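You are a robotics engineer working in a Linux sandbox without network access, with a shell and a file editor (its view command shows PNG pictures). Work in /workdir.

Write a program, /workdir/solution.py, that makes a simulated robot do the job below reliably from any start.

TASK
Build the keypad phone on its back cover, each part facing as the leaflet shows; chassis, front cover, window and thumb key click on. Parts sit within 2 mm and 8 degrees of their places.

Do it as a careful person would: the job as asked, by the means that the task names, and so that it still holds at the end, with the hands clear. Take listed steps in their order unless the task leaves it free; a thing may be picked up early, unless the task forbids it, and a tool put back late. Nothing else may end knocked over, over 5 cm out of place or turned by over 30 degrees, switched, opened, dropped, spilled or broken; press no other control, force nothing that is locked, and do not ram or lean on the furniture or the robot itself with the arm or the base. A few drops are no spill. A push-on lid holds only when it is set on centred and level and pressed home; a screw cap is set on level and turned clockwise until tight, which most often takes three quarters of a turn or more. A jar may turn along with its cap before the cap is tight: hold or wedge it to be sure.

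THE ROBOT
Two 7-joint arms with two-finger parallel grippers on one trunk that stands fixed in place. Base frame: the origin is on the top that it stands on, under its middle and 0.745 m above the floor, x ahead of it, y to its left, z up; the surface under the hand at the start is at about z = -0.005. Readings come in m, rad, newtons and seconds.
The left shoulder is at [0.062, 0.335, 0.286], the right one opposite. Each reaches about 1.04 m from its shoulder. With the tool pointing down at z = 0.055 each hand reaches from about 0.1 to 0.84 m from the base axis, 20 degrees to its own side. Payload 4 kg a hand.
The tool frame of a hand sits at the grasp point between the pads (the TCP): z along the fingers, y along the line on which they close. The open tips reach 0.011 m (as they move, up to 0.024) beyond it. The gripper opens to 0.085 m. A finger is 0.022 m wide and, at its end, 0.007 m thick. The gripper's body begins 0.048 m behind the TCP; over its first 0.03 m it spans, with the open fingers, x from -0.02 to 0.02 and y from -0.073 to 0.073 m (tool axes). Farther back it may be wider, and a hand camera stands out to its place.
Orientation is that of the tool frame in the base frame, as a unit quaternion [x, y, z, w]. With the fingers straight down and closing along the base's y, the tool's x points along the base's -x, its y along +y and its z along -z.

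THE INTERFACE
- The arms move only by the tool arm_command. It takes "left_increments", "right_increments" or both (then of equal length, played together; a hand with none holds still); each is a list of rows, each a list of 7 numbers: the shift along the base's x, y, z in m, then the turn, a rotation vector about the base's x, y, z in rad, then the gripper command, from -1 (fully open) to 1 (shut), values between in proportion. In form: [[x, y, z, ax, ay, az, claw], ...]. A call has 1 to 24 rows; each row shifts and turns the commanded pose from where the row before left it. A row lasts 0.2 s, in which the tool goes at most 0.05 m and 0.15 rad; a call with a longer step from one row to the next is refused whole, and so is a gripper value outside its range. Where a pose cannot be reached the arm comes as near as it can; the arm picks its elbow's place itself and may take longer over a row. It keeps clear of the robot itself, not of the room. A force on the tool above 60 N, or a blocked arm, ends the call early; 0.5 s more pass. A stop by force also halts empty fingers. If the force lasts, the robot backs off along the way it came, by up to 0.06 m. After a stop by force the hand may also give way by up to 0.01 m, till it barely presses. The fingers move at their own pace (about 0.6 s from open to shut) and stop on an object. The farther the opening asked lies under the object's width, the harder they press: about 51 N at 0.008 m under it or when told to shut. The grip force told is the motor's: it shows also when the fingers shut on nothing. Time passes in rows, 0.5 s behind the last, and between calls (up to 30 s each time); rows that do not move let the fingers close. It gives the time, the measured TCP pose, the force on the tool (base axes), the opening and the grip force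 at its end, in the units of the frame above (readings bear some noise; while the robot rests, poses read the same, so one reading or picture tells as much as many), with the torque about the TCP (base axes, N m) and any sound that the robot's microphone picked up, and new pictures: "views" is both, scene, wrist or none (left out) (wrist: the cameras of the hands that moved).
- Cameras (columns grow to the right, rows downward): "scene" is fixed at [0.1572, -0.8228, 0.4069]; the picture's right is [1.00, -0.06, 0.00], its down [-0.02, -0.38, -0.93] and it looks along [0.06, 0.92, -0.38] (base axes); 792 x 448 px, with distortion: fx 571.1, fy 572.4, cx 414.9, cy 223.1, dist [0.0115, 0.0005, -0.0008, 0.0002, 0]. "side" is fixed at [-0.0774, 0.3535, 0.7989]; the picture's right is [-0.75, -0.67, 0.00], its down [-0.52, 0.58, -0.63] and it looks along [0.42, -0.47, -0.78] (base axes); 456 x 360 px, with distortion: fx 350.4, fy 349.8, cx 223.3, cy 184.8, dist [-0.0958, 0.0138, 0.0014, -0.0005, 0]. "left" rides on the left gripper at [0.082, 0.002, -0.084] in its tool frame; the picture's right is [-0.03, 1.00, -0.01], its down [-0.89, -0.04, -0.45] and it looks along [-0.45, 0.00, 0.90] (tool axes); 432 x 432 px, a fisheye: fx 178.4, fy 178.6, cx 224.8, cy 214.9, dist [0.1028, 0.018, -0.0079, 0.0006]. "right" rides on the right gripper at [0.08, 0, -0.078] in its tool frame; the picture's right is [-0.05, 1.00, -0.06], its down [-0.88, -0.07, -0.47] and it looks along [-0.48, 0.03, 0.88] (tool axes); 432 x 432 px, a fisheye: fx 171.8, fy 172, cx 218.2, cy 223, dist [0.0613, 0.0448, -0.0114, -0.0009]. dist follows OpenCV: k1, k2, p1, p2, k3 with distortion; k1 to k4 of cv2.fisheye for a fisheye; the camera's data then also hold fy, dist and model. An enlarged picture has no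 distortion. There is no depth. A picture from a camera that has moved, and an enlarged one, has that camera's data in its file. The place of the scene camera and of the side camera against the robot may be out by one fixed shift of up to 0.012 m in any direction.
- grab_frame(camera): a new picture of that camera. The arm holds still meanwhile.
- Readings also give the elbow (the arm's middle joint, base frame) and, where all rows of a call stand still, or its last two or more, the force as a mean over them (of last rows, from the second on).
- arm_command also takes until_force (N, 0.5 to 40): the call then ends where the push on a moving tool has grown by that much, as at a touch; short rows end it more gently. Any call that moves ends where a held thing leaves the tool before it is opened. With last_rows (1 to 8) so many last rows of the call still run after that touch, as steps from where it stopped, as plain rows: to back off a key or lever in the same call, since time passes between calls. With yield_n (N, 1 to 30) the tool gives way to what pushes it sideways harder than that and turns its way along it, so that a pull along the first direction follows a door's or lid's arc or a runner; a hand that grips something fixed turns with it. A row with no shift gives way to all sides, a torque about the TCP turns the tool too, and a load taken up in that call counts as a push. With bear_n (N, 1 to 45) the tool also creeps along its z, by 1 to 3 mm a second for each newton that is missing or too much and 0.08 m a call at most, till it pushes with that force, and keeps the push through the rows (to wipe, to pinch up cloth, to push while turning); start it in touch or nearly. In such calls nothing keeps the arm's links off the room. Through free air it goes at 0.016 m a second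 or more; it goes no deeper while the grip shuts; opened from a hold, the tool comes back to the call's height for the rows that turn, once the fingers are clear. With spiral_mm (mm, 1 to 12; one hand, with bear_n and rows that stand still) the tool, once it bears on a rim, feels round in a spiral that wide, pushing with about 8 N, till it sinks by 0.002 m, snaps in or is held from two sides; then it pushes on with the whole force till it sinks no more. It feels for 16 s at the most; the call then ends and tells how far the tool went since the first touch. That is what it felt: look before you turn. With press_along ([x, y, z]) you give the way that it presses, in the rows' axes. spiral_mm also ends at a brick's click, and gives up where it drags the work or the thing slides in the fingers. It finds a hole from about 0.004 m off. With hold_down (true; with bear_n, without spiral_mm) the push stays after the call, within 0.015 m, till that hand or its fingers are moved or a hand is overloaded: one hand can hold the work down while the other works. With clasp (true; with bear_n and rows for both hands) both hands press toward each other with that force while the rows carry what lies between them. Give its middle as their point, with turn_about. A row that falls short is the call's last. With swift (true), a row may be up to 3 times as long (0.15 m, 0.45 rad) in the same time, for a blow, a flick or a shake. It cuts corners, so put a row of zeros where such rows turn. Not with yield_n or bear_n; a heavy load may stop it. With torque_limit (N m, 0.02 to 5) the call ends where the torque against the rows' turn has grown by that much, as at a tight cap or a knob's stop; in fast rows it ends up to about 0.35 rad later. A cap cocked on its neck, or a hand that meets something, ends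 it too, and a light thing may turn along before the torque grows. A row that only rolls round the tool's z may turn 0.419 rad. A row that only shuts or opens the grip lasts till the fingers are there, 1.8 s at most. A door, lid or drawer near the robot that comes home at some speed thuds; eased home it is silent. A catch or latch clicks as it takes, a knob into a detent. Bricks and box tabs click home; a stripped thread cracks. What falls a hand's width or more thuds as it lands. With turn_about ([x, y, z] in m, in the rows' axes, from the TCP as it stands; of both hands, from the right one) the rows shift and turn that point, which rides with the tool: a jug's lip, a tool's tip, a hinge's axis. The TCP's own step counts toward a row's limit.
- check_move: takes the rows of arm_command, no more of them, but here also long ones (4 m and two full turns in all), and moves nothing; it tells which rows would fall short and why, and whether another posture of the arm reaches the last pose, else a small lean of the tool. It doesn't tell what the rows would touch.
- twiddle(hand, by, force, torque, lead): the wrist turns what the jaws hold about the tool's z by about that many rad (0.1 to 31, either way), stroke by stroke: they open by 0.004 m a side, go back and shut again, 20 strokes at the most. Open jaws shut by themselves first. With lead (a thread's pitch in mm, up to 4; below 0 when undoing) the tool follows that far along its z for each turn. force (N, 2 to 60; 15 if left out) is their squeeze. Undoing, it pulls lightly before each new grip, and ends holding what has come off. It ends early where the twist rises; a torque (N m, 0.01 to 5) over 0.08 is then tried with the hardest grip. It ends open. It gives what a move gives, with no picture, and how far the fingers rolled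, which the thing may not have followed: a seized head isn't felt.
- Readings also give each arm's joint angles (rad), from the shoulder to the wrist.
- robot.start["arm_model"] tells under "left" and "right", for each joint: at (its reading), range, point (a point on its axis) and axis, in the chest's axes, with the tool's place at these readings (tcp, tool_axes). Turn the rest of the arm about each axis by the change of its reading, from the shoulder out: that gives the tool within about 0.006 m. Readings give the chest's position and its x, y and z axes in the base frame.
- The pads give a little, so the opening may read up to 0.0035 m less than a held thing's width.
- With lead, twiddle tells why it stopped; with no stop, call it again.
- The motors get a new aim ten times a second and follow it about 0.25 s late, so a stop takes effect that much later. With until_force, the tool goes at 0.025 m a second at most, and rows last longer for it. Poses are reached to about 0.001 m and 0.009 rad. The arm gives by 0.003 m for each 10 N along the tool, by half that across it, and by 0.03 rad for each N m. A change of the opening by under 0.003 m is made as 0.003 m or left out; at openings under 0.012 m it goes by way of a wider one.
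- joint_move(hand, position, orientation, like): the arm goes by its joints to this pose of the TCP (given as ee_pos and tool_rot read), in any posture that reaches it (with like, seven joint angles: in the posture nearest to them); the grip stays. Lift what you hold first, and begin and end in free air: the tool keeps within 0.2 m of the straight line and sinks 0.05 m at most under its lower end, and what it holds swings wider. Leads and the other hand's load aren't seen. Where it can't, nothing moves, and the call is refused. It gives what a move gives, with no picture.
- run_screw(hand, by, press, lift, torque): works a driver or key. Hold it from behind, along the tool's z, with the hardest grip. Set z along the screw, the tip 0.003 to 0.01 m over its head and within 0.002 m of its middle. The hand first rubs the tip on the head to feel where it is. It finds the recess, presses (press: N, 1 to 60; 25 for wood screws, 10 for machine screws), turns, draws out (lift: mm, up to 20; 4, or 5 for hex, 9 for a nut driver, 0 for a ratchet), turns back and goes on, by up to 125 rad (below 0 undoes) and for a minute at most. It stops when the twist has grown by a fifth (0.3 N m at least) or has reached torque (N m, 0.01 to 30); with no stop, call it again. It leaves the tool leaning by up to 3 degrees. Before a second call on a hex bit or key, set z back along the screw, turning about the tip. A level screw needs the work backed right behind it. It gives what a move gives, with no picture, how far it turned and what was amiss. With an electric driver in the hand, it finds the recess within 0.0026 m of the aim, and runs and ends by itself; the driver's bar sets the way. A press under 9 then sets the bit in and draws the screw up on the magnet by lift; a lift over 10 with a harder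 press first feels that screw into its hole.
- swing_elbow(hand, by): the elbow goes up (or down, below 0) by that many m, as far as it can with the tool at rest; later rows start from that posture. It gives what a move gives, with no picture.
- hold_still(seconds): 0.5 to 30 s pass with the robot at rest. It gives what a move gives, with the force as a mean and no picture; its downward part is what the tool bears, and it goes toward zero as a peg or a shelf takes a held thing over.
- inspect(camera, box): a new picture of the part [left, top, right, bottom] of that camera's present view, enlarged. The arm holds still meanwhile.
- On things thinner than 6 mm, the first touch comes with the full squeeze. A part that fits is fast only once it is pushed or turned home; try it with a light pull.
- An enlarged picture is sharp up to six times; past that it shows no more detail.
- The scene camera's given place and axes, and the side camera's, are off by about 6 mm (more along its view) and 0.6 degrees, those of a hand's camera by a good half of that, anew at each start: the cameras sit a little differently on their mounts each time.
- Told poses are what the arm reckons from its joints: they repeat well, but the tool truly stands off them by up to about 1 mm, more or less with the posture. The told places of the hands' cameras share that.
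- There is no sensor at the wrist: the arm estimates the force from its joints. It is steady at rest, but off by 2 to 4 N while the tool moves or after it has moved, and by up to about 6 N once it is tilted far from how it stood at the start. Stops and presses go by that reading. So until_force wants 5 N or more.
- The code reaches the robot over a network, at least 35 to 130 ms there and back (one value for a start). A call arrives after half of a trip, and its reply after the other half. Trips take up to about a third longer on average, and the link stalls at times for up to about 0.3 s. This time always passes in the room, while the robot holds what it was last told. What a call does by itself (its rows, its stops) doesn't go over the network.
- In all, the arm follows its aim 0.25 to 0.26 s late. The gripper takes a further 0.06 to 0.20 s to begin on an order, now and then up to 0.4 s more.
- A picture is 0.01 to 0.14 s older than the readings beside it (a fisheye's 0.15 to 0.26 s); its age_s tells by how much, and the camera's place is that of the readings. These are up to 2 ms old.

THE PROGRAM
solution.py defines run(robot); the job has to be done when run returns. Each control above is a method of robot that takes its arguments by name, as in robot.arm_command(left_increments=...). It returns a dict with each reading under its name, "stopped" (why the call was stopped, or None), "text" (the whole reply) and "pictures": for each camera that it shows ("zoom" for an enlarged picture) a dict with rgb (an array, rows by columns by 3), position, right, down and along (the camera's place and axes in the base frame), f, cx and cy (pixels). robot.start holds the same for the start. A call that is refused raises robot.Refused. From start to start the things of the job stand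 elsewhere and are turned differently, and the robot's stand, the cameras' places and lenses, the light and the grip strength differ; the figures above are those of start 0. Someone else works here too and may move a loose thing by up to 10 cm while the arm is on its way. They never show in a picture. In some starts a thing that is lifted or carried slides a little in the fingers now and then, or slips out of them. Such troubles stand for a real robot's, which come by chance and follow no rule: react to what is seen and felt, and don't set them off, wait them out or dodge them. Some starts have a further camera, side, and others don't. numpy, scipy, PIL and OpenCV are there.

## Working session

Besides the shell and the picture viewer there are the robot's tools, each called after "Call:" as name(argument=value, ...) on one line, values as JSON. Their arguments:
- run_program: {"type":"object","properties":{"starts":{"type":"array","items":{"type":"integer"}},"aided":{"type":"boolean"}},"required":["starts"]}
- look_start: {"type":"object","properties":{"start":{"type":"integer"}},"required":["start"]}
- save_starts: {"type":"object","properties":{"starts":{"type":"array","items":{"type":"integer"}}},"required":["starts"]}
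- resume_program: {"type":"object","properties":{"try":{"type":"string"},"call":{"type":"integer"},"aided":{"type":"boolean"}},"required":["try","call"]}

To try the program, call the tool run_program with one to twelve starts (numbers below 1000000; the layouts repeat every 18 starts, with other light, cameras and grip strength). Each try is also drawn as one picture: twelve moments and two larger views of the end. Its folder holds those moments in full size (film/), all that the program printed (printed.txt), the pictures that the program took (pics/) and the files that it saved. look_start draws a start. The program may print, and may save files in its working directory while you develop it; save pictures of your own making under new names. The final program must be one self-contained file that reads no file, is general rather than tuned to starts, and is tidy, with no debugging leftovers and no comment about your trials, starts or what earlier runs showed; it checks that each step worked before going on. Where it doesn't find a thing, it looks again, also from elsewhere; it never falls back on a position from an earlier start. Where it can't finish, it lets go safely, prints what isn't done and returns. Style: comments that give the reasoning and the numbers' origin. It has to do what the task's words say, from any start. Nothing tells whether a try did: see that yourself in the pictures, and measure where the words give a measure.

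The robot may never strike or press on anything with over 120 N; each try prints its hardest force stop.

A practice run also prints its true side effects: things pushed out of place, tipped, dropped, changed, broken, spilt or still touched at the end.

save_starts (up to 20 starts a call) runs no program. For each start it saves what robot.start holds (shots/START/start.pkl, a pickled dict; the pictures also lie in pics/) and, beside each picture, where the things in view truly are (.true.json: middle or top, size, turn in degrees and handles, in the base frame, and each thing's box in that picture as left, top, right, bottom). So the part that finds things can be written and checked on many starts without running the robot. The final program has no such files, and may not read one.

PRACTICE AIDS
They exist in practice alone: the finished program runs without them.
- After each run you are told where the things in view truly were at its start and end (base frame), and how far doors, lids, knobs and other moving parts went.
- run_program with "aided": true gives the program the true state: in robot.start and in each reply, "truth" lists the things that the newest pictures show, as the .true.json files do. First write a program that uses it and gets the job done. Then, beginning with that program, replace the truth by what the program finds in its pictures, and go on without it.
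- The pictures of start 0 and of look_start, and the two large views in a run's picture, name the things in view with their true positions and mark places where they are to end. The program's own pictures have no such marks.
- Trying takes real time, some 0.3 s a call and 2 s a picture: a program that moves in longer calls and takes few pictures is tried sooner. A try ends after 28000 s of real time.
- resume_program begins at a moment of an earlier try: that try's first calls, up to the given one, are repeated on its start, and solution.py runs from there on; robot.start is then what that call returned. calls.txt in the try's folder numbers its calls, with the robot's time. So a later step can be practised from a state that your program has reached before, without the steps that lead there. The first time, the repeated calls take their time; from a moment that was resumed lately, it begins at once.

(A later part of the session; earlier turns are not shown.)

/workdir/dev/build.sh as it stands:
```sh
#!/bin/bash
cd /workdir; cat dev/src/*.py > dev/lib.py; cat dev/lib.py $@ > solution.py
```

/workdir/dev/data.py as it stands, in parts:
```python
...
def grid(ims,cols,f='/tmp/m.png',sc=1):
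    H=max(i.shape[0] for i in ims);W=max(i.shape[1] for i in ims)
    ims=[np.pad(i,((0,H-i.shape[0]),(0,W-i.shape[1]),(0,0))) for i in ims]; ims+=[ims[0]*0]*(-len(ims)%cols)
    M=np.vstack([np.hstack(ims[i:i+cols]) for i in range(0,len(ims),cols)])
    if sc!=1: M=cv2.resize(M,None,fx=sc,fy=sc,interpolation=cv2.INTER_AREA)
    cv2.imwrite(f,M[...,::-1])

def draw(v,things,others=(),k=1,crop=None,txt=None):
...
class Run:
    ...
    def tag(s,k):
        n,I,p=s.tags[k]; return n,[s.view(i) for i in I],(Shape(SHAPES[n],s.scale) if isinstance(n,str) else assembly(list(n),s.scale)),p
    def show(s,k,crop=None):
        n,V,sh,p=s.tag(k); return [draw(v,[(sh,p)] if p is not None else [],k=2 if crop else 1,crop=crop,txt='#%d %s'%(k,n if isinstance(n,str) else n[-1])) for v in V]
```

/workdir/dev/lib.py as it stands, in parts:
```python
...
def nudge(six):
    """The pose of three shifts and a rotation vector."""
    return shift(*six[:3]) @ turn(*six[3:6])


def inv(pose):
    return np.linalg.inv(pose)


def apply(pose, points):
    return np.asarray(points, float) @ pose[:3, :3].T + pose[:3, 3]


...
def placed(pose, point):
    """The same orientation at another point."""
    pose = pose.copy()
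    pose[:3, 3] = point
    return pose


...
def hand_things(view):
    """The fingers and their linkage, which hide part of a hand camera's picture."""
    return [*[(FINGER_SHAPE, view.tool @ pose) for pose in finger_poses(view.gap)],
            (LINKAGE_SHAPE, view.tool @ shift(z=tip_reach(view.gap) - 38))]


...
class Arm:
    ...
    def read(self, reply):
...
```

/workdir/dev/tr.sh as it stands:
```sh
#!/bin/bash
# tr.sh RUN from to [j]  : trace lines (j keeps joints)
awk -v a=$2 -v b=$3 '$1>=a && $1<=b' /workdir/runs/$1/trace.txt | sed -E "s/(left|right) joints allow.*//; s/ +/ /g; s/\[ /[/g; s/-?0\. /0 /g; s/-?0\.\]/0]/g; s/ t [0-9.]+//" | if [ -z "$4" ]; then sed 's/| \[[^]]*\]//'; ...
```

```bash
cd /workdir && cp -r dev/src dev/src_024; cat dev/summ.py; python3 dev/summ.py 024 | cut -c1-170; tail -12 /tmp/pin.txt | cut -c1-160; tail -8 /tmp/spot.txt | cut -c1-160
```

```text
import sys,glob,re
num=lambda s:[float(x) for x in re.findall(r'(?<![#\w])-?\d+\.?\d*',s)]
for d in sorted(glob.glob('/workdir/runs/%s*'%sys.argv[1])):
    print('###',d.split('/')[-1]); part=''; nw=0; pressed=False
    for l in open(d+'/log.txt'):
        l=re.sub(r' +',' ',l.strip()); w=l.split(); n=num(l); bad=False
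        if l.startswith('=='):
            if nw: print(' ',part,': no way x',nw)
            part=l[3:].split(' t=')[0]; nw=0
        elif l.startswith('no way'): nw+=1
        elif w[0]=='cover': bad=min(n[13:21])<.4
        elif w[0]=='spot': bad=len(n)<3 or n[0]<.18; l=l[:60]
        elif l.startswith('look phone'): bad=n[0]<.4 or max(map(abs,n[1:4]))>1.3
        elif w[0]=='look': bad=n[3]<.32 or abs(n[0]-n[4])+abs(n[1]-n[5])>12
        elif w[0]=='grasp': bad=n[0]>2 or w[2]!='seat'
        elif w[0]=='there': bad=n[0]<.42 or max(map(abs,n[1:4]))>.8
        elif w[0]=='grip': bad=abs(n[0]-n[1])>.7 or max(map(abs,n[2:5]))>.8
        elif w[0]=='held': bad=n[0]<.4 or (n[7]>1.12*n[0] and n[8]>.5) or max(map(abs,n[1:4]))>.7
        elif w[0]=='phone': bad=n[0]<.4 or max(map(abs,n[1:4]))>1
        elif w[0]=='lower': bad=max(abs(n[0]),abs(n[1]))>1.1 or n[2]>{'chassis':1.7,'front cover':1.7,'window':3.4,'thumb key':1.7,'camera':2.4,'speaker':3,'earpiece':2.2,'buzzer':2.2}.get(part,1.1) or n[2]<-1.2
        elif w[0]=='off': bad=n[0]<.35 or n[-2]>.8 or n[-1]>(1.6 if w[1] in('chassis','front','window','thumb') else .9)
        elif w[0]=='press': bad=w[-1]!='True' or n[5]>40
        elif w[0]=='!!': bad=w[1]!='snap'; l=l[:110]
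        elif w[0]=='TROUBLE': bad=True; l=l[:80]
        elif w[0] not in('ARM','mat','servo'): bad=True
        if bad: print(' ',part,':',l[:150].replace('-0. ','0 ').replace(' 0. ',' 0 '))
    print('  snaps',open(d+'/log.txt').read().count('!! snap'),l)
### 024_start20
  camera : lower [ 0.14 -0.72 3.4 ] behind 4.2 [-2.7 1.7 11.9] gap 11.5 @102
  camera : lower end [ 0.24 -0.72 3.5 ] [-1.4 0.1 5.5] @103
  speaker : telltale 0.21 0.78
  battery : lower end [ 0.06 -0.36 2.15] [-0.1 0.5 -0.4] @170
  buzzer : there 0.36 [-0.1 -0.2 0 0 0. 0 ] #38
  keypad : off buzzer 0.47 [ 0.2 -0.8 0.3 2.8 0.3 0 ] [1.15 0.61]
  keypad : off earpiece 0.49 [ 0.4 -0.7 0.7 0.6 0.1 -0.2] [0.82 0.78]
  screen : off buzzer 0.47 [ 0 -0.7 -0.1 2.6 0.4 0 ] [0.99 0.13]
  front cover : grip 50.4 of 50.3 [-0.9 -0.2 -0.2 0.2 0.1 0 ] [-0.8 -1.5 0.8] @432
  front cover : lower [-0.56 -1.11 1. ] behind 4.1 [-1.9 0.8 9.7] gap 50.4 @446
  front cover : look phone 0.59 [-0.2 -1.4 0.2 0 0.1 -0.1] #71
  window : off window 0.48 [ 0.1 -0.2 2.3 -0.2 0.6 0.8] [0.57 2.61]
  window : off window 0.37 [-0.1 0.3 0.9 2. 1. 1.4] [0.99 1.86]
  thumb key : look thumb key [ 343.28 -194.72 3.99] 0.31 [ 345.8 -196.4 -3. -28.8 -138.3 -101.4] #80
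  thumb key : telltale 0.08 0.13
  thumb key : grasp 16.2 aside room 4 hold [-6. -1.89 18.28] yaw,lean [-6.46 24.88]
  thumb key : there 0.27 [-0.1 0.1 0.1 0 0. 0 ] #82
  thumb key : !! None stopped in row 5 (left hand): the force on the tool changed by as much as was asked; the commanded pos
  thumb key : TROUBLE thumb key stopped in row 5 (left hand): the force on the tool changed by
  thumb key : look thumb key [ 345.81 -194.04 3.99] 0.29 [ 346. -196.4 -3.6 -17.5 131.3 95.5] #83
  thumb key : telltale 0.08 0.13
  thumb key : grasp 10.7 turn room 4 hold [-5.89 0 18.4 ] yaw,lean [-89.82 27.15]
  thumb key : there 0.07 [ 0.4 0 -0.5 0 0.1 0 ] #85
  thumb key : TROUBLE thumb key it has been moved @554
  thumb key : look thumb key [280.3 -19.78 3.99] 0.36 [244.8 3.7 17.3 -29.2 31.6 -0.3] #86
  thumb key : look thumb key [245.72 4.54 18.68] 0.27 [235.6 6.4 16.2 0 0. 0 ] #87
  thumb key : telltale 0.21 0.15
  thumb key : held 0.27 [-0.2 0 0 0 0. 0 ] slid 0.28 8.8 [ 7.7 0 1.4 0 17.3 0 ]
  thumb key : held 0.28 [0 0 0 0 0. -0.] slid 0.28 5.6 [ -7.8 0 2.6 0 -17.2 0 ]
  snaps 4 == end t=767 @625
### 024_start28
  camera : held 0.50 [0 0 0 0 -0.1 0 ] slid 0.59 11.3 [-8.2 -0.1 -4.2 0 5.9 0 ]
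  camera : lower [ 0.26 -0.07 2.99] behind 3.6 [-0.7 1.5 11.2] gap 12.2 @103
  camera : lower end [0.16 0.23 3.19] [ 0.5 -0.6 4.8] @104
  speaker : telltale 0.22 0.88
  buzzer : there 0.39 [-0.3 0 0 0 0. 0 ] #38
  board : off earpiece 0.61 [-0.3 -0.6 0.5 0.5 -0.1 -0.4] [0.81 0.59]
  keypad : lower [ 0.59 -1.21 -0.25] behind 5.1 [-0.5 1.3 14.5] gap 39.5 @361
  keypad : lower end [ 0.69 -1.21 -0.15] [ 0.5 -0.4 5.2] @362
  keypad : off earpiece 0.62 [-0.4 -1.1 0.9 0.2 -0.1 -0.5] [1.25 0.92]
  screen : off buzzer 0.55 [-0.1 -0.7 -0.1 2.7 -0.2 0 ] [0.94 0.2 ]
  screen : off earpiece 0.64 [-0.5 -1.2 0.6 0.4 -0.1 -0.5] [1.37 0.66]
  front cover : held 0.59 [-0.8 -0.1 -0.2 0 0.2 -0.2] slid 0.62 0.4 [-1. -0.1 -0.3 0 -0.2 -0.1]
  front cover : phone 0.64 [1. 1.3 0 0. 0 0.3] #68
  window : held 0.48 [0 0 0 0. 0 -0.] slid 0.57 5.4 [ -3.6 -0.3 1.5 0 -16.9 -0.1]
  window : off window 0.49 [ 0.1 -0.2 1.9 -0.1 -0.3 -1. ] [0.69 2.09]
  window : off window 0.42 [ 0 0. 0.9 2.3 -0.9 -1.2] [0.64 2.04]
  window : no way x 3
  thumb key : telltale 0.20 0.04
  snaps 4 == end t=649 @549
### 024_start34
   : spot thumb key 0.12 [361. 209.] 0.10 [359. -19.] 0.10 [298. 
  camera : held 0.51 [ 0.1 -0.3 0 0 -0.1 0 ] slid 0.70 0.7 [-0.4 -0.1 0.2 0 -3.5 0 ]
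  camera : held 0.51 [ 0 -0.1 0 0 -0.1 0 ] slid 0.67 11.0 [-8.5 0 -4.4 0 6.3 0 ]
  speaker : telltale 0.21 0.92
  speaker : lower end [ 0.32 -0.08 3.05] [-0.1 -0.3 4.4] @139
  battery : lower end [0.25 0.34 1.17] [-1.4 -0.5 1. ] @173
  chassis : press [-0.52 -0.4 -1.39] [-4.1 -5.4 44.6] True
  buzzer : there 0.35 [-0.2 0.1 0 0 0. 0 ] #38
  board : grip 43.1 of 43.2 [-0.1 -0.9 -0.7 0.2 -0.1 0.4] [-1. 1.3 0.5] @323
  board : lower [-0.13 0.44 1.52] behind 4.5 [-0.7 -4.9 8.6] gap 43.1 @337
  board : lower end [-0.03 0.34 1.62] [-0.1 -2.4 2.5] @338
  board : off board 0.44 [-0.3 0 1.3 0.3 2.3 0.2] [0.47 2.4 ]
  board : press [ 0.23 -0.06 0.72] [-1. -2.2 7.8] False
  board : off board 0.45 [-0.3 0 1.3 0.3 2.4 0.2] [0.47 2.48]
  board : TROUBLE board it is not in its seat @359
  keypad : grasp 6.1 seat room 2 hold [-7.03 0 22.53] yaw,lean [-7.25 21.76]
  keypad : grip 39.2 of 39.3 [-0.2 1.7 -2.4 -0.7 -0.2 0 ] [-1.1 2.5 13.5] @410
  keypad : off earpiece 0.35 [ 0.2 -0.8 0.7 0.7 0.2 0.1] [0.89 0.73]
  front cover : grip 50.8 of 51.1 [ 0.2 0.9 -0.3 0.1 0.1 0 ] [-2. 0.1 0.8] @485
  front cover : off front cover 0.58 [-0.1 -0.2 0.8 -0.1 0 -0.7] [0.96 0.88]
  front cover : off front cover 0.60 [-0.1 -0.5 0.1 0.3 0 -0.4] [0.84 0.38]
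  window : off window 0.46 [ 0.1 -0.3 2. 0 0.5 0.1] [0.37 2.21]
  window : off window 0.39 [-0.1 -0.1 1.2 1.7 1.1 0.5] [0.42 2.15]
  thumb key : look thumb key [361.36 208.51 3.31] 0.08 [326.6 194.8 2. 39.5 81.5 33.6] #88
  thumb key : telltale 0.19 0.15
  thumb key : !! snap, pop None [275.8 -6.1 44. ] [-0.8 0.3 10.3]
  snaps 5 == end t=744 @643
### 024_start35
  camera : held 0.52 [ 0.4 0.2 0.2 0 -0.1 0 ] slid 0.68 1.2 [ 3.4 0 -4.4 0 -4.6 0 ]
  camera : held 0.46 [ 0 0 0 0 -0.1 0 ] slid 0.67 10.4 [-7.2 0.2 -4.3 0 11.9 0 ]
  camera : lower [ 0.23 -0.49 3.32] behind 4.0 [ 0.7 -0.7 9.9] gap 11.6 @98
  camera : lower end [ 0.13 -0.19 3.52] [ 0.7 -1.2 4.3] @99
  speaker : telltale 0.32 0.85
  chassis : phone 0.39 [ 0.5 0.2 0 0 0 0.2] #25
  keypad : grasp 5.4 seat room 2 hold [-7.03 0 22.67] yaw,lean [ 1.32 20.06]
  keypad : grip 38.0 of 38.2 [-0.7 1.1 -1.8 -0.5 0 -0.2] [-2.5 1.6 10.4] @350
  keypad : lower [-0.1 1.26 0.39] behind 5.4 [-1.1 -3.5 12.3] gap 38.0 @363
  keypad : lower end [0 1.26 0.39] [-0.4 -2. 5.7] @364
  front cover : off front cover 0.62 [ 0.3 -0.1 0.7 0 0 0.8] [1.1 0.78]
  front cover : press [ 0.1 -0.9 -1.83] [-5. 4. 42.6] True
  window : off window 0.54 [ 0 -0.2 2.3 -0.1 -0.3 0.1] [0.25 2.41]
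  window : off window 0.40 [ 0.2 0.4 0.7 2.4 -0.9 -0.4] [0.54 1.76]
  thumb key : look thumb key [349.38 195.36 4.87] 0.26 [349.4 191. 6.6 5.1 114.5 133.3] #80
  thumb key : telltale 0.18 0.17
  thumb key : there 0.03 [-0.3 0.1 0 0 0 0 ] #83
  thumb key : TROUBLE thumb key it has been moved @554
  thumb key : look thumb key [ 327.04 -168.67 4.87] 0.27 [ 328.8 -169.2 -2.3 -26.9 -138.3 -98.3] #84
  thumb key : telltale 0.17 0.04
  snaps 4 == end t=746 @620
camera       min 0.57  6.7  6.6  6.5  7.0  5.5  6.8  7.7  7.4  7.1  6.9  7.1  6.6  0.0  7.0  6.9  7.1  7.3  7.9
speaker      min 0.61  7.0  0.1  0.2  0.5 -0.4  7.1  0.7 -0.4  4.5  0.7 -0.2 -0.3 -0.3  0.4 -0.4  0.3  0.0 -0.1
battery      min 0.55  6.8  7.1  0.6  6.9  6.9  6.9  7.5  7.4  7.2  7.3  7.0  6.7  7.0  7.3  6.7  7.0  7.1  6.7
chassis      min 0.66 -0.3  0.0 -1.6 -0.4 -0.7 -0.5  0.1 -0.4  0.1 -0.0  0.0 -0.3 -0.3 -1.3 -0.4 -0.4 -1.6 -0.1
earpiece     min 0.48  0.2  0.1  6.8  6.7 -0.2  0.5  0.1  7.0 -0.1  4.2  6.9 -0.3  0.6  0.1  7.6  6.9  7.1  6.8
buzzer       min 0.52  0.1 -0.2  7.0  6.8  0.1  0.4 -0.8  6.9 -0.4 -0.5  7.3 -0.0 -0.0  0.0  6.9  6.9  7.1  6.2
board        min 0.53  6.9  7.0  6.9  7.0  6.9  7.0  6.6  6.9  6.9  6.4  6.9  6.8  6.9  7.1  7.1  7.1  6.9  6.8
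keypad       min 0.60  7.1  7.1  7.0  7.2  7.2  7.7  7.0  0.7  7.0  6.8 -0.0  7.3  7.4  7.0  5.5  6.9  6.1  5.9
screen       min 0.64  7.5  7.1  7.0  6.4  6.9  7.1  6.9  7.6  6.8  7.1  7.3  7.6  6.4  7.7  7.3  7.2  7.3  7.2
front cover  min 0.46 -0.3  0.1  0.1 -0.2 -0.2 -0.4  0.4 -0.1  0.2 -4.0 -0.1 -0.5  0.0 -0.1 -0.1  0.2  0.2 -0.1
window       min 0.58  0.0  7.3  7.0  6.4  7.0  7.1  6.9  7.6  6.8  7.3  7.1  7.3  6.8  6.9  6.9  7.2  7.0  6.9
thumb key    min 0.43 -0.1  0.3 -0.1  7.1  0.2  0.1 -0.3 -0.4  6.7  0.1  6.7 -0.4  0.2 -0.2  0.2  0.2 -0.7 -0.5
buzzer       median 47 low 24:36 2:38 20:40 6:42 | free max 32 lose []
earpiece     median 38 low 18:29 13:31 12:31 25:31 | free max 28 lose []
board        median 48 low 9:40 4:43 2:43 11:43 | free max 23 lose []
screen       median 47 low 3:32 5:33 12:34 21:37 | free max 20 lose []
keypad       median 32 low 9:25 19:26 20:26 21:27 | free max 10 lose []
front cover  median 37 low 3:28 7:29 12:32 24:32 | free max 17 lose []
window       median 46 low 14:33 2:34 24:36 9:36 | free max 22 lose []
thumb key    median 46 low 12:33 14:40 18:40 20:40 | free max 51 lose [ 1  2  4 12 18 19]
```

```bash
cd /workdir && grep -n -i "pop" runs/0*/trace.txt | cut -c1-60; n=$(grep -i "pop" runs/024_start34/trace.txt | cut -d' ' -f1); dev/tr.sh 024_start34 $((n-3)) $((n+4)) | cut -c1-150; cat > dev/offs.py <<'E'
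import glob,re,collections,sys,numpy as np
np.set_printoptions(precision=2,suppress=True,linewidth=200)
S=collections.defaultdict(list)
for f in sorted(glob.glob('/workdir/runs/0*/log.txt')):
    if int(f.split('/')[3][:3])<int(sys.argv[1]) or 'is built' not in open(f.replace('log.txt','printed.txt')).read(): continue
    for l in open(f):
        if l.startswith('=='): part=l[3:].split(' t=')[0]
        m=re.match(r' +(off [a-z ]+|look phone|phone) ([\d.]+) \[(.*?)\]',l)
        if m: S[part,m[1]].append([float(x) for x in m[3].split()])
for k,v in S.items(): v=np.array(v); print('%-12s %-16s'%k,len(v),np.median(v,0)[[0,1,2,5]],(1.5*np.median(abs(v-np.median(v,0)),0))[[0,1,2,5]])
E
python3 dev/offs.py 17; cat > dev/_a.py <<'E'
from data import *
R=Run('024_start35'); ims=[]
for k,t in enumerate(R.tags[:8]):
    if t[0]=='camera' and len(t[1])==1 and R.views[t[1][0]]['gap']<13:
        n,V,sh,p=R.tag(k); v=V[0]; mid=placed(v.tool,apply(p,sh.middle)); q=mid@nudge([-7.2,.2,-4.3,0,.2,0])@inv(mid)@p
        ims+=[draw(v,[(sh,p)],hand_things(v)),draw(v,[(sh,q)],hand_things(v))]
grid(ims[-2:],2)
E
dev/py dev/_a.py
```

```text
runs/024_start34/trace.txt:362:633 arm l 2 [ 0.  0. -2.] [-0
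630 arm l 2 [0 0 -2.] [0 0 0] 9.2 -> [275.6 -5. 45.8] [-0.1 -0.3 1.1] 12.1 29.9  
631 arm l 2 [0 0 -2.] [0 0 0] 9.2 -> [275.7 -5.4 45.1] [-0.1 -0.1 3.9] 12.1 30.2  
632 arm l 2 [0 0 -2.] [0 0 0] 9.2 -> [276. -5.9 44.7] [-0.8 -0.1 7.3] 12.1 29.6  
633 arm l 2 [0 0 -2.] [0 0 0] 9.2 -> [275.8 -6.1 44. ] [-0.8 0.3 10.3] 12.1 30.6  
634 arm l 3 [0 0 3.] [0 0 0] 9.2 -> [276.2 -5.4 44. ] [-1.2 -0.3 4.3] 12.1 29.6  
635 arm l 4 [0 0 0] [0 0 0] 16.2 -> [275.7 -5.5 43.9] [-1.3 -0.2 4.4] 16.1 0.1  
636 arm l 4 [0 0 16.] [0 0 0] 16.2 -> [275.4 -4.8 59. ] [-1.1 -1.1 0.6] 16.1 0.1  
637 arm l 1 [0 0 5.5] [0 0 0] 16.2 -> [275.9 -5.8 64.3] [-0.4 -1.2 0.1] 16.1 0.1  
camera       phone            15 [ 0.1  0.  -0.1  0. ] [0.15 0.15 0.   0.  ]
camera       look phone       16 [-0.1  0.3  0.   0.1] [0.15 0.23 0.15 0.08]
camera       off camera       16 [ 0.    0.05  0.25 -0.3 ] [0.15 0.23 0.22 0.52]
speaker      phone            15 [0.1 0.  0.  0. ] [0.15 0.15 0.   0.15]
speaker      look phone       15 [-0.1 -0.1 -0.1 -0.1] [0.15 0.15 0.15 0.15]
speaker      off speaker      15 [0.  0.1 0.1 0. ] [0.3  0.15 0.15 0.  ]
speaker      off camera       15 [ 0.   0.1  0.1 -0.2] [0.15 0.3  0.15 0.3 ]
battery      phone            15 [0. 0. 0. 0.] [0.15 0.15 0.   0.  ]
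battery      look phone       15 [ 0.   0.  -0.1  0. ] [0.3  0.3  0.15 0.15]
battery      off battery      15 [ 0.   0.2  0.2 -0.1] [0.15 0.15 0.15 0.3 ]
battery      off speaker      15 [-0.1  0.1  0.2  0. ] [0.15 0.3  0.15 0.  ]
battery      off camera       15 [ 0.   0.1  0.2 -0.2] [0.15 0.3  0.15 0.3 ]
chassis      phone            15 [-0.1 -0.1  0.   0. ] [0.15 0.15 0.   0.15]
chassis      look phone       30 [-0.1  0.1  0.4  0. ] [0.38 0.38 0.6  0.15]
chassis      off chassis      30 [0.  0.  0.3 0. ] [0.   0.   0.45 0.  ]
earpiece     phone            15 [0.1 0.  0.  0. ] [0.15 0.15 0.   0.  ]
earpiece     look phone       15 [ 0.   0.  -0.1  0.2] [0.3  0.3  0.15 0.3 ]
earpiece     off earpiece     15 [ 0.1 -0.1  0.3 -0.1] [0.15 0.3  0.3  0.15]
buzzer       phone            15 [0. 0. 0. 0.] [0.3  0.15 0.   0.  ]
buzzer       look phone       15 [-0.1  0.1  0.  -0.1] [0.45 0.3  0.15 0.15]
buzzer       off buzzer       15 [-0.1  0.2 -0.3  0. ] [0.15 0.15 0.3  0.  ]
buzzer       off earpiece     15 [ 0.  -0.1  0.3 -0.1] [0.15 0.15 0.3  0.3 ]
board        phone            17 [0. 0. 0. 0.] [0.15 0.15 0.   0.  ]
board        look phone       20 [ 0.1   0.05 -0.2  -0.1 ] [0.38 0.38 0.3  0.15]
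board        off board        20 [0.  0.  0.2 0. ] [0.15 0.   0.15 0.15]
board        off buzzer       20 [ 0.  -0.1 -0.2  0. ] [0.15 0.22 0.15 0.  ]
board        off earpiece     20 [ 0.   -0.35  0.4  -0.1 ] [0.15 0.3  0.15 0.15]
keypad       phone            15 [ 0.1 -0.1  0.   0. ] [0.3 0.3 0.  0. ]
keypad       look phone       15 [-0.1  0.2 -0.3 -0.1] [0.45 0.3  0.15 0.45]
keypad       off keypad       15 [0.  0.  0.2 0.2] [0.   0.   0.15 0.3 ]
keypad       off buzzer       15 [ 0.  -0.4  0.2  0. ] [0.15 0.45 0.3  0.  ]
keypad       off earpiece     15 [ 0.  -0.5  0.7 -0.1] [0.3  0.6  0.45 0.3 ]
screen       phone            15 [ 0.1  0.1  0.  -0.1] [0.45 0.3  0.   0.3 ]
screen       look phone       15 [ 0.1  0.  -0.2  0.1] [0.45 0.3  0.15 0.15]
screen       off screen       15 [ 0.1 -0.1  0.4 -0.1] [0.15 0.3  0.3  0.15]
screen       off keypad       15 [0.  0.  0.1 0.1] [0.   0.   0.15 0.3 ]
screen       off buzzer       15 [ 0.1 -0.3 -0.2  0. ] [0.15 0.45 0.3  0.  ]
screen       off earpiece     15 [ 0.1 -0.6  0.2 -0.2] [0.3  0.75 0.3  0.15]
front cover  phone            15 [0.1 0.1 0.  0. ] [0.45 0.45 0.   0.15]
front cover  look phone       23 [-0.2 -0.1  0.2  0.1] [0.3 0.3 0.6 0.3]
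front cover  off front cover  23 [ 0.  -0.3  0.3  0. ] [0.15 0.3  0.3  0.15]
window       phone            15 [0. 0. 0. 0.] [0.3  0.3  0.   0.15]
window       look phone       30 [ 0.1  0.1 -0.2  0. ] [0.3  0.22 0.3  0.15]
window       off window       30 [ 0.   -0.2   1.1   0.05] [0.15 0.3  0.9  0.45]
thumb key    phone            17 [ 0.1 -0.1  0.   0. ] [0.3  0.15 0.   0.3 ]
thumb key    look phone       17 [-0.1 -0.1 -0.2  0. ] [0.45 0.3  0.3  0.75]
thumb key    off thumb key    17 [-0.1  0.1 -0.6  0. ] [0.3 0.  0.3 0. ]
```

View /tmp/m.png

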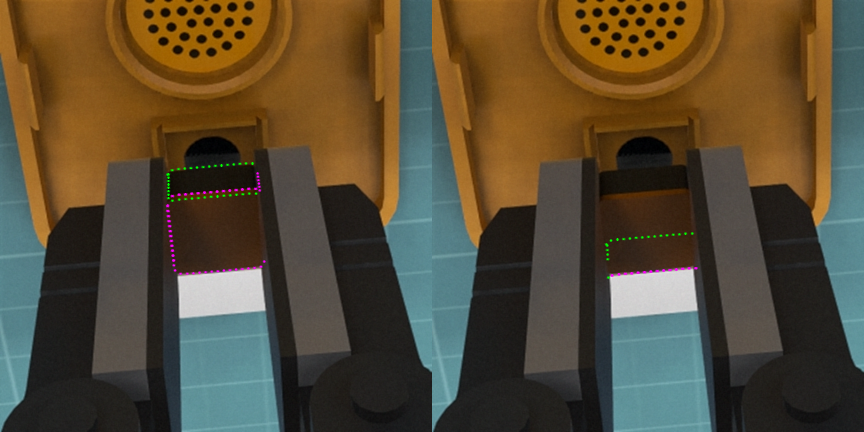

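```bash
cd /workdir && grep -B6 -m1 "it has slid" runs/023_start31/log.txt | cut -c1-140 | tail -4; sed -n '634,638p' runs/024_start34/calls.txt | cut -c1-200; cat > solution.py <<'E'
def run(robot):
    r=robot.arm_command(left_increments=[[0,0,0,0,0,0,1]]*5)
    dz=0.050-r['left_ee_pos'][2]
    r=robot.arm_command(left_increments=[[0,0,dz/3,0,0,0,1]]*3)
    for k in range(14):
        r=robot.arm_command(left_increments=[[0,0,-0.0015,0,0,0,1],[0,0,0,0,0,0,1]])
        print(r['left_ee_pos'][2],r['left_ft_force'][2],r.get('heard'),end=' | ')
E
```

```text
  held 0.52 [-0.1 -0.2  0.  -0.  -0.1  0. ] slid 0.73 1.2 [ 2.4  0.1 -4.1  0.  -4.1  0. ]
  phone 0.74 [-0.1 -0.   0.  -0.  -0.   0. ] #3
  held 0.07 [ 0.  -0.2  0.  -0.  -0.   0. ] slid 0.69 9.7 [-7.6 -0.  -1.6 -0.  17.3 -0. ]
TROUBLE camera it has slid in the fingers @98
634 763.4 s arm_command
635 764.9 s arm_command
636 766.3 s arm_command
637 767.0 s arm_command
638 767.1 s check_move
```

Call:
resume_program(try="024_start34", call=637)

```text
start 34: the program ran to its end; ended at 783 s after 16 calls; force stops 0; side effects: kp navkey is still touched; picture: runs/025_start34/film.png
truly, at the start (base frame, m): phone battery middle [0.407, 0.091, 0.009], turned -80.0 degrees; loudspeaker middle [0.362, 0.209, 0.002], turned -100.0 degrees; camera module middle [0.412, 0.211, 0.009], turned -97.0 degrees; buzzer motor middle [0.372, -0.116, 0.008], turned -97.0 degrees; earpiece middle [0.365, -0.169, 0.008], turned -97.0 degrees; main board middle [0.233, -0.116, 0.008], turned -80.0 degrees; screen module middle [0.215, -0.186, 0.007], turned -94.0 degrees; keypad middle [0.293, -0.174, 0.009], turned -97.0 degrees; chassis middle [0.287, 0.293, 0.004], turned 139.0 degrees; front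 cover middle [0.292, 0.087, 0.004], turned 68.0 degrees; screen window middle [0.22, -0.254, 0.007], turned -103.0 degrees; thumb key middle [0.334, -0.242, 0.001], turned -150.0 degrees; keypad phone leaflet middle [0.554, 0.009, 0.136], turned -96.0 degrees; green round plug middle [0.363, 0.43, 0.0], turned 173.0 degrees; blue small plug middle [0.295, 0.398, -0.001], turned 131.0 degrees; back cover middle [0.298, -0.008, 0.002], turned -97.0 degrees
truly, at the end (base frame, m): phone battery middle [0.274, -0.005, 0.004], turned -96.0 degrees; loudspeaker middle [0.317, -0.011, 0.004], turned -106.0 degrees; camera module middle [0.341, -0.013, 0.004], turned -96.0 degrees; buzzer motor middle [0.345, -0.001, 0.013], turned -173.0 degrees; earpiece middle [0.343, -0.023, 0.013], turned -96.0 degrees; main board middle [0.29, -0.008, 0.013], turned -96.0 degrees; screen module middle [0.313, -0.011, 0.015], turned -96.0 degrees; keypad middle [0.267, -0.006, 0.017], turned -96.0 degrees; chassis middle [0.298, -0.008, 0.01], turned -96.0 degrees; front cover middle [0.298, -0.009, 0.016], turned -96.0 degrees; screen window middle [0.313, -0.01, 0.021], turned -96.0 degrees; thumb key middle [0.278, -0.007, 0.022], turned -156.0 degrees; back cover middle [0.298, -0.008, 0.002], turned -96.0 degrees; keypad phone leaflet middle [0.554, 0.009, 0.136], turned -96.0 degrees; blue small plug middle [0.295, 0.398, -0.001], turned 131.0 degrees; red small plug middle [0.206, 0.399, -0.001], turned 159.0 degrees
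0.0487 1.4 None | 0.048 3.9 None | 0.0477 6.2 None | 0.0476 8.2 None | 0.0479 11.4 pop | 0.0478 13.6 snap | 0.0477 18.3 None | 0.0477 21.2 None | 0.0476 24.9 None | 0.0476 28.2 None | 0.0475 31.0 None | 0.0475 35.3 None | 0.0475 37.3 None | 0.0474 44.1 None |
```

```bash
cd /workdir; dev/build.sh dev/debug.py; dev/tr.sh 023_start31 93 98 | cut -c1-130; cat > dev/_a.py <<'E'
from data import *
R=Run('023_start31'); grid(R.show(2)+R.show(4),2,sc=.8)
E
dev/py dev/_a.py
```

```text
94 arm l 20 [-67.5 -232.5 0 ] [0.1 0.2 -0.4] 9.1 -> [247.3 0.1 55.3] [2.3 0.2 0.3] 12.1 35.9  
97 arm l 5 [0.2 0.5 -18.6] [0.2 0 0.1] 9.1 -> [247.7 0.3 37.1] [-1.6 0.8 1.4] 12.1 36.8  
```

View /tmp/m.png

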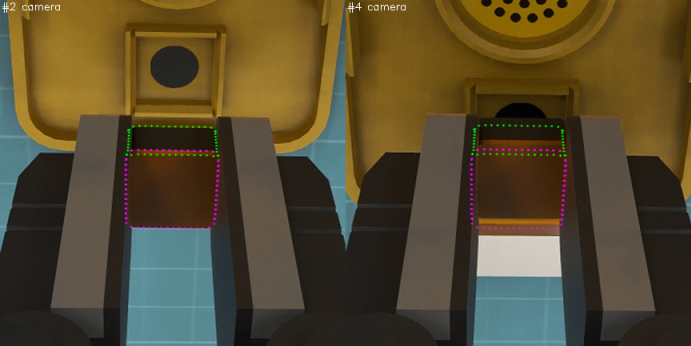

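```bash
cd /workdir; awk '/^== chassis/{n=1} /^== earp/{n=0} n' runs/021_start20/log.txt | tail -12 | cut -c1-140; echo; for f in runs/01[78]*/log.txt runs/02[134]*/log.txt; do awk -v f=${f:5:11} '/^==/{p=$2} /^  press/{gsub(/[][]/," "); printf "%s %s z%s F%s %s; ", f, p, $4, $7, $8; f=""} END{if(f=="")print ""}' $f; done
```

```text
 grasp 0.2 seat room 4 hold [ 0.   -0.   23.09] yaw,lean [-63.11   5.42]
  there 0.83 [-0.  0.  0.  0. -0. -0.] #27
  grip 50.4 of 50.3 [-0.  -0.6  0.  -0.1 -0.1  0.2] [2.  0.9 0.6] @266
  held 0.71 [ 0.  -0.1 -0.   0.   0.1 -0.1] slid 0.72 0.0 [ 0.1 -0.1 -0.1  0.   0.1 -0.1]
  phone 0.86 [-0.1  0.1 -0.   0.   0.  -0. ] #29
  held 0.73 [ 0.   0.  -0.   0.   0.1 -0. ] slid 0.74 0.2 [ 0.   0.  -0.2  0.  -0.  -0. ]
  lower [0.45 0.52 0.8 ] behind 3.7 [ 0.3 -1.1  7.9] gap 50.4 @279
  look phone 0.54 [-0.8  0.6  0.5  0.1 -0.   0.4] #31
   off chassis 0.78 [ 0.1 -0.1  0.6  0.9 -0.7 -0.2] [0.37 1.76]
  press [-0.55  0.23 -0.05] [-3.  -5.6 51.8] False
  look phone 0.59 [ 0.9 -0.2  0.7  0.1 -0.  -0.5] #32
   off chassis 0.76 [ 0.1 -0.1  0.6  0.6 -0.6 -0.1] [0.27 1.46]

017_start12 chassis z-0.9 F30.7 True;  front z-0.88 F27.5 True;  window z-0.45 F38.8 True; 
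017_start4/ chassis z-1.2 F24.5 True;  window z-0.64 F35. True; 
017_start9/ chassis z-1.32 F17.6 True;  front z-1.69 F34.5 True;  window z-0.87 F16. True; 
018_start18 chassis z-1.6 F37.3 True;  board z0.27 F8.5 False;  window z-0.88 F19. True; 
018_start19 chassis z-0.62 F29.9 True;  window z-1.07 F23.3 True;  thumb z-2.09 F56.6 False; 
018_start20 chassis z-1.19 F13.3 True;  front z-1.76 F32.9 True; 
018_start21 chassis z-1.23 F13.9 True;  window z-0.83 F40. True; 
018_start23 chassis z-1.4 F24.7 True; 
018_start24 chassis z-1.7 F24.3 True;  board z-1.24 F10.9 False;  window z-0.42 F9.5 True; 
018_start26 chassis z-1.59 F18.5 True;  front z-1.99 F25.2 True;  window z-0.98 F19.2 True;  thumb z-1.95 F10.9 True; 
021_start20 chassis z-0.05 F51.8 False;  front z-0.57 F11.9 True;  window z0.28 F4.1 True; 
023_start20 chassis z4.11 F51.2 False;  chassis z4.11 F51. False;  chassis z4.11 F49.7 False;  chassis z3.71 F51.4 False;  chassis z3.91 F50.4 False;  chassis z3.41 F49.7 False;  chassis z3.21 F50.9 False;  chassis z1.71 F52.5 False;  chassis z3.21 F49.6 False;  chassis z2.91 F51.3 False;  chassis z3.41 F52.5 False;  chassis z3.21 F50.5 False; 
023_start23 chassis z-0.49 F23.1 True;  window z-0.46 F9.8 True; 
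023_start28 battery z5.26 F14.5 False;  battery z5.06 F13.9 False; 
023_start29 battery z5.6 F17.1 False;  speaker z2.92 F8.6 False;  speaker z2.23 F9.4 False;  battery z5.2 F15.8 False;  battery z5.11 F18.1 False;  battery z5.22 F15.9 False;  battery z5.3 F15.8 False;  battery z5.51 F15.7 False;  battery z5.21 F19.5 False;  battery z5.32 F16. False;  battery z5.23 F17.6 False;  battery z5.33 F14.9 False;  battery z5.62 F16.1 False; 
023_start31 battery z5.34 F14.5 False; 
023_start33 camera z1.03 F10.4 False;  chassis z-1.22 F21.2 True;  window z-0.97 F14.9 True; 
023_start35 battery z5.27 F14.6 False; 
024_start20 chassis z-1.24 F14.2 True;  front z-1.53 F35.5 True;  window z-0.5 F3.4 True; 
024_start28 chassis z-1.96 F38.6 True;  front z-1.27 F23.5 True;  window z-0.27 F7.7 True; 
024_start34 chassis z-1.39 F44.6 True;  board z0.72 F7.8 False;  front z-1.79 F38.8 True;  window z-0.75 F7.1 True; 
024_start35 chassis z-1.36 F24.9 True;  front z-1.83 F42.6 True;  window z-0.98 F15.4 True; 
```

```bash
cd /workdir && awk '/^== earp/{exit} 1' runs/021_start20/log.txt | grep -E "^==|TROUBLE|off|look (batt|chas)" | cut -c1-130 | tail -17; cat > dev/_a.py <<'E'
from data import *
R=Run('021_start20'); grid([R.tag(26)[1][0].rgb,R.tag(29)[1][0].rgb]+[v.rgb for v in R.tag(32)[1]],4,sc=.85)
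E
dev/py dev/_a.py
```

```text
== battery t=182 @161
 look battery [322.49 179.03   3.98] 0.70 [ 322.3  179.1   -0.1    0.    -0.  -111.4] #14
   off battery 0.72 [-0.   0.   0.   0.2  0.  -0.1] [0.08 0.1 ]
   off speaker 0.44 [-0.3  0.3 -0.1  2.5  0.   0. ] [0.38 0.28]
   off camera 0.49 [ 0.2  0.3  0.1 -0.1  0.1  0.3] [0.45 0.09]
== chassis t=216 @198
 look chassis [253.04 318.13   3.98] 0.80 [253.7 318.6  -2.   -1.    2.9 127.4] #20
TROUBLE chassis stopped in row 10 (right hand): the held thing left the tool; the commanded pose is now the measured one @220
== chassis t=243 @220
 look chassis [264.97 206.69   3.98] 0.73 [272.3 235.8  -0.1   0.   -0.  176.7] #22
 look chassis [272.3  235.77   3.28] 0.76 [272.2 235.8  -0.2   0.   -0.1 176.7] #23
TROUBLE chassis stopped in row 7 (right hand): the held thing left the tool; the commanded pose is now the measured one @245
== chassis t=266 @245
 look chassis [276.78 127.92   3.98] 0.74 [ 276.3  164.5    5.6   -2.3   -7.2 -152.9] #25
 look chassis [276.35 164.87   9.02] 0.77 [ 276.6  164.5    5.6   -2.4   -7.1 -152.8] #26
   off chassis 0.78 [ 0.1 -0.1  0.6  0.9 -0.7 -0.2] [0.37 1.76]
   off chassis 0.76 [ 0.1 -0.1  0.6  0.6 -0.6 -0.1] [0.27 1.46]
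```

View /tmp/m.png

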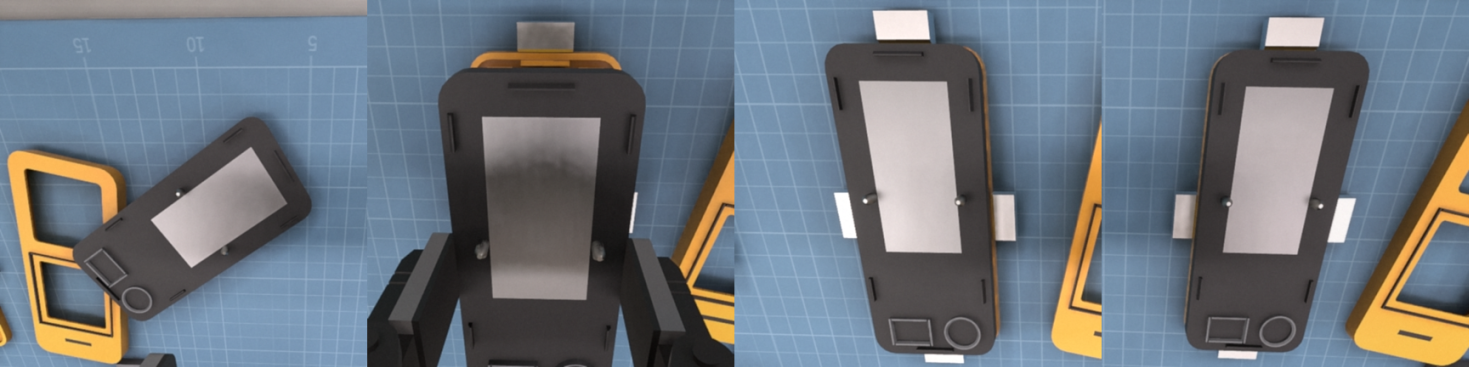

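```bash
cd /workdir && dev/tr.sh 021_start20 290 304 | cut -c1-120; cat > solution.py <<'E'
def run(robot):
    r=robot.arm_command(right_increments=[[0.012,-0.001,-0.006,0,0,0,1]]*2)
    for k in range(13):
        r=robot.arm_command(right_increments=[[0,0,-0.002,0,0,0,1],[0,0,0,0,0,0,1]])
        print(r['right_ee_pos'][2],r['right_ft_force'][2],r.get('heard'),end=' | ')
        if r['right_ft_force'][2]>50: break
E
```

```text
291 arm r 7 [-25. 59. -53.4] [0 -0.2 0.3] 0.0 -> [280.9 13.4 41.4] [1.6 0.4 1.3] 0.0 60.2  
292 arm r 5 [0 0 -7.] [0 0 0] 0.0 -> [281. 13.8 36.4] [1.5 -0.4 6.6] 0.0 69.4  
293 arm r 3 [0 -0.1 -3. ] [0 0 0] 0.0 -> [281. 13.8 36.1] [0.5 -1.8 12.9] 0.0 69.2  
294 arm r 3 [-0.2 -0.3 -3. ] [0 0 0] 0.0 -> [281. 13.8 35.9] [-0.6 -2.2 19.7] 0.0 69.7  
295 arm r 3 [-0.3 -0.4 -3. ] [0 0 0] 0.0 -> [281. 13.8 35.9] [-1.3 -3.3 24.1] 0.0 70.2  
296 arm r 3 [-0.4 -0.6 -3. ] [0 0 0] 0.0 -> [280.9 13.6 35.8] [-0.5 -4. 30.3] 0.0 69.7  
297 arm r 3 [-0.3 -0.7 -3. ] [0 0 0] 0.0 -> [280.9 13.6 35.7] [-1.5 -5.7 37.1] 0.0 69.3  
298 arm r 3 [-0.5 -0.9 -3. ] [0 0 0] 0.0 -> [280.8 13.6 35.6] [-1.9 -5.7 43.3] 0.0 69.5  
299 arm r 3 [-0.5 -0.9 -3. ] [0 0 0] 0.0 -> [280.7 13.5 35.6] [-2.6 -5.4 49.2] 0.0 69.5  
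300 arm r 2 [-0.6 -0.9 -1.6] [0 0 0] 0.0 -> [280.7 13.5 35.5] [-1.4 -5.2 53.1] 0.0 69.5  
301 arm r 8 [2.9 4.8 39.6] [0 0 0] 0.0 -> [281. 13.4 51.5] [1.1 -0.2 0.8] 0.0 59.2  
302 arm r 1 [0 0 13.6] [0 0 0] 0.0 -> [280.5 13.7 65. ] [0.5 -0.5 0 ] 0.0 60.3  
304 arm r 7 [37. 51.3 29.9] [0 -0.2 0 ] 80.0 -> [318.5 64.2 94.7] [1. 1.5 -1.5] 80.3 0.1  
```

Call:
resume_program(try="021_start20", call=301)

```text
start 20: the program ran to its end; ended at 412 s after 14 calls; force stops 0; side effects: kp chassis is still touched; picture: runs/026_start20/film.png
truly, at the start (base frame, m): phone battery middle [0.322, 0.18, 0.003], turned -111.0 degrees; loudspeaker middle [0.379, 0.153, 0.003], turned -97.0 degrees; camera module middle [0.388, 0.23, 0.01], turned -96.0 degrees; buzzer motor middle [0.355, -0.092, 0.009], turned -96.0 degrees; earpiece middle [0.35, -0.145, 0.009], turned -96.0 degrees; main board middle [0.249, -0.093, 0.009], turned -98.0 degrees; screen module middle [0.203, -0.157, 0.008], turned -118.0 degrees; keypad middle [0.289, -0.18, 0.011], turned -93.0 degrees; chassis middle [0.254, 0.319, 0.004], turned 127.0 degrees; front cover middle [0.294, 0.095, 0.005], turned -108.0 degrees; screen window middle [0.211, -0.227, 0.007], turned -101.0 degrees; thumb key middle [0.256, -0.215, 0.002], turned -24.0 degrees; keypad phone leaflet middle [0.521, -0.13, 0.125], turned -95.0 degrees; back cover middle [0.281, 0.013, 0.003], turned -96.0 degrees; green round plug middle [0.338, 0.452, 0.001], turned 174.0 degrees
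truly, at the end (base frame, m): phone battery middle [0.257, 0.016, 0.005], turned -96.0 degrees; loudspeaker middle [0.3, 0.011, 0.005], turned -160.0 degrees; buzzer motor middle [0.355, -0.092, 0.009], turned -96.0 degrees; earpiece middle [0.35, -0.145, 0.009], turned -96.0 degrees; main board middle [0.249, -0.093, 0.009], turned -98.0 degrees; screen module middle [0.203, -0.157, 0.008], turned -118.0 degrees; keypad middle [0.289, -0.18, 0.011], turned -93.0 degrees; chassis middle [0.281, 0.013, 0.012], turned -96.0 degrees; front cover middle [0.294, 0.095, 0.005], turned -108.0 degrees; screen window middle [0.211, -0.227, 0.007], turned -101.0 degrees; thumb key middle [0.256, -0.215, 0.002], turned -24.0 degrees; back cover middle [0.281, 0.013, 0.003], turned -96.0 degrees; keypad phone leaflet middle [0.521, -0.13, 0.125], turned -95.0 degrees; green round plug middle [0.338, 0.452, 0.001], turned 174.0 degrees
0.0373 0.2 None | 0.0365 3.2 None | 0.0364 6.8 None | 0.0363 11.3 None | 0.0361 15.7 None | 0.036 20.0 None | 0.036 24.6 None | 0.036 29.1 None | 0.0359 33.7 None | 0.0359 37.6 None | 0.0359 42.1 None | 0.0358 46.5 None | 0.0358 51.0 None |
```

```bash
cd /workdir && cat > solution.py <<'E'
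import numpy as np
def run(robot):
    r=robot.arm_command(right_increments=[[0,0,0,0,0,0,1]])
    c=np.array([.281,.0134]); ey=np.array([.995,-.105]); ex=np.array([-.105,-.995])
    for x,y in [(14,22),(-14,22),(12,-38),(-12,-38)]:
        d=np.r_[c+x*ex/1000+y*ey/1000,0.045]-r['right_ee_pos']
        r=robot.arm_command(right_increments=[[*(d/3),0,0,0,1]]*3+[[0,0,-.003,0,0,0,1]]*2); n=0
        print('\n',x,y,end=': ')
        for k in range(9):
            r=robot.arm_command(right_increments=[[0,0,-0.002,0,0,0,1]]*2+[[0,0,0,0,0,0,1]]); n+=1
            print(r['right_ee_pos'][2],r['right_ft_force'][2],r.get('heard',''),end=' | ')
            if r['right_ft_force'][2]>40: break
        r=robot.arm_command(right_increments=[[0,0,0.004,0,0,0,1]]*(n+2)+[[0,0,0,0,0,0,1]]*2)
E
```

```text
(no output)
```

Call:
resume_program(try="021_start20", call=301)

```text
start 20: the program ran to its end; ended at 450 s after 37 calls; force stops 1, the hardest at 60 N; side effects: the hand isn't clear of kp chassis; picture: runs/027_start20/film.png
truly, at the start (base frame, m): phone battery middle [0.322, 0.18, 0.003], turned -111.0 degrees; loudspeaker middle [0.379, 0.153, 0.003], turned -97.0 degrees; camera module middle [0.388, 0.23, 0.01], turned -96.0 degrees; buzzer motor middle [0.355, -0.092, 0.009], turned -96.0 degrees; earpiece middle [0.35, -0.145, 0.009], turned -96.0 degrees; main board middle [0.249, -0.093, 0.009], turned -98.0 degrees; screen module middle [0.203, -0.157, 0.008], turned -118.0 degrees; keypad middle [0.289, -0.18, 0.011], turned -93.0 degrees; chassis middle [0.254, 0.319, 0.004], turned 127.0 degrees; front cover middle [0.294, 0.095, 0.005], turned -108.0 degrees; screen window middle [0.211, -0.227, 0.007], turned -101.0 degrees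; thumb key middle [0.256, -0.215, 0.002], turned -24.0 degrees; keypad phone leaflet middle [0.521, -0.13, 0.125], turned -95.0 degrees; back cover middle [0.281, 0.013, 0.003], turned -96.0 degrees; green round plug middle [0.338, 0.452, 0.001], turned 174.0 degrees
truly, at the end (base frame, m): buzzer motor middle [0.355, -0.092, 0.009], turned -96.0 degrees; earpiece middle [0.35, -0.145, 0.009], turned -96.0 degrees; main board middle [0.249, -0.093, 0.009], turned -98.0 degrees; screen module middle [0.203, -0.157, 0.008], turned -118.0 degrees; keypad middle [0.289, -0.18, 0.011], turned -93.0 degrees; chassis middle [0.281, 0.013, 0.011], turned -99.0 degrees; front cover middle [0.294, 0.095, 0.005], turned -108.0 degrees; screen window middle [0.211, -0.227, 0.007], turned -101.0 degrees; thumb key middle [0.256, -0.215, 0.002], turned -24.0 degrees; back cover middle [0.281, 0.013, 0.003], turned -98.0 degrees; keypad phone leaflet middle [0.521, -0.13, 0.125], turned -95.0 degrees; green round plug middle [0.338, 0.452, 0.001], turned 174.0 degrees; red small plug middle [0.162, 0.455, 0.0], turned 138.0 degrees

 14 22: 0.0363 4.6  | 0.0359 12.2  | 0.0358 21.7  | 0.0357 30.9  | 0.0356 39.6  | 0.0355 48.9  | 
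 -14 22: 0.0359 2.8  | 0.0352 9.9  | 0.035 18.5  | 0.0349 25.2  | 0.0348 34.2  | 0.0348 42.3  | 
 12 -38: 0.0357 1.5  | 0.0349 7.5  | 0.0343 15.3 snap | 0.0343 17.3  | 0.0335 31.6  | 0.0346 5.8  | 0.0344 14.6  | 0.0342 23.6  | 0.0337 30.0  | 
 -12 -38: 0.0349 1.1  | 0.0345 9.5  | 0.0343 16.4  | 0.034 25.7  | 0.0338 35.0  | 0.0336 38.6  | 0.0335 51.7  |
```

```bash
cd /workdir; awk '/^== camera/{n=1} /^== speak/{n=0} n' runs/023_start33/log.txt | grep -E "lower|off|press" | cut -c1-120; for p in camera speaker battery earpiece buzzer board keypad screen window thumb; do echo -n "$p: "; for f in runs/02[134]*/log.txt; do awk -v q=$p '/^==/{p=$2} p==q&&/^  lower/&&!d{sub(/end/,"");gsub(/[][]/," "); printf "%s ", $4; d=1}' $f; done; echo; done
```

```text
  lower [-0.5   0.29  1.55] behind 4.5 [-0.1 -2.2  7.8] gap 11.9 @108
   off camera 0.46 [-1.2 -0.6  2.1 -0.6  1.9 -1.9] [1.53 2.33]
  press [0.68 0.39 1.03] [-0.3 -2.4 10.4] False
   off camera 0.40 [-1.1 -0.   1.1 -0.5  2.1 -3. ] [1.45 1.4 ]
camera: 1.41 0.83 1.93 3.74 3.37 1.21 2.8 1.25 1.55 1.16 1.36 3.4 2.99 1.51 3.32 
speaker: 2.79 2.23 2.33 1.63 2.05 2.03 1.8 1.15 2.79 2.3 2.07 1.74 1.62 2.95 1.56 
battery: 0.1 0.23 -0.25 -0.15 -0.28 -0.13 -0.09 -0.03 0.18 -0.11 -0.25 2.15 0.92 1.17 0.75 
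earpiece: 3.08 1.72 0.63 1.25 0.49 1.5 0.86 
buzzer: 1.19 0.6 0.92 0.77 0.99 0.89 1.1 
board: 1.15 0.32 0.17 0.45 -0.25 1.52 0.21 
keypad: -0.15 0.06 -0.16 -0.31 -0.25 0.69 0.39 
screen: 0.76 0.21 -0.21 0.04 0.31 -0.04 -0.43 
window: 2.39 2.14 1.28 1.72 2.42 2.35 1.39 
thumb: -0.75 -1.19 -0.79 -0.94 -0.9 -0.87 -0.91 
```

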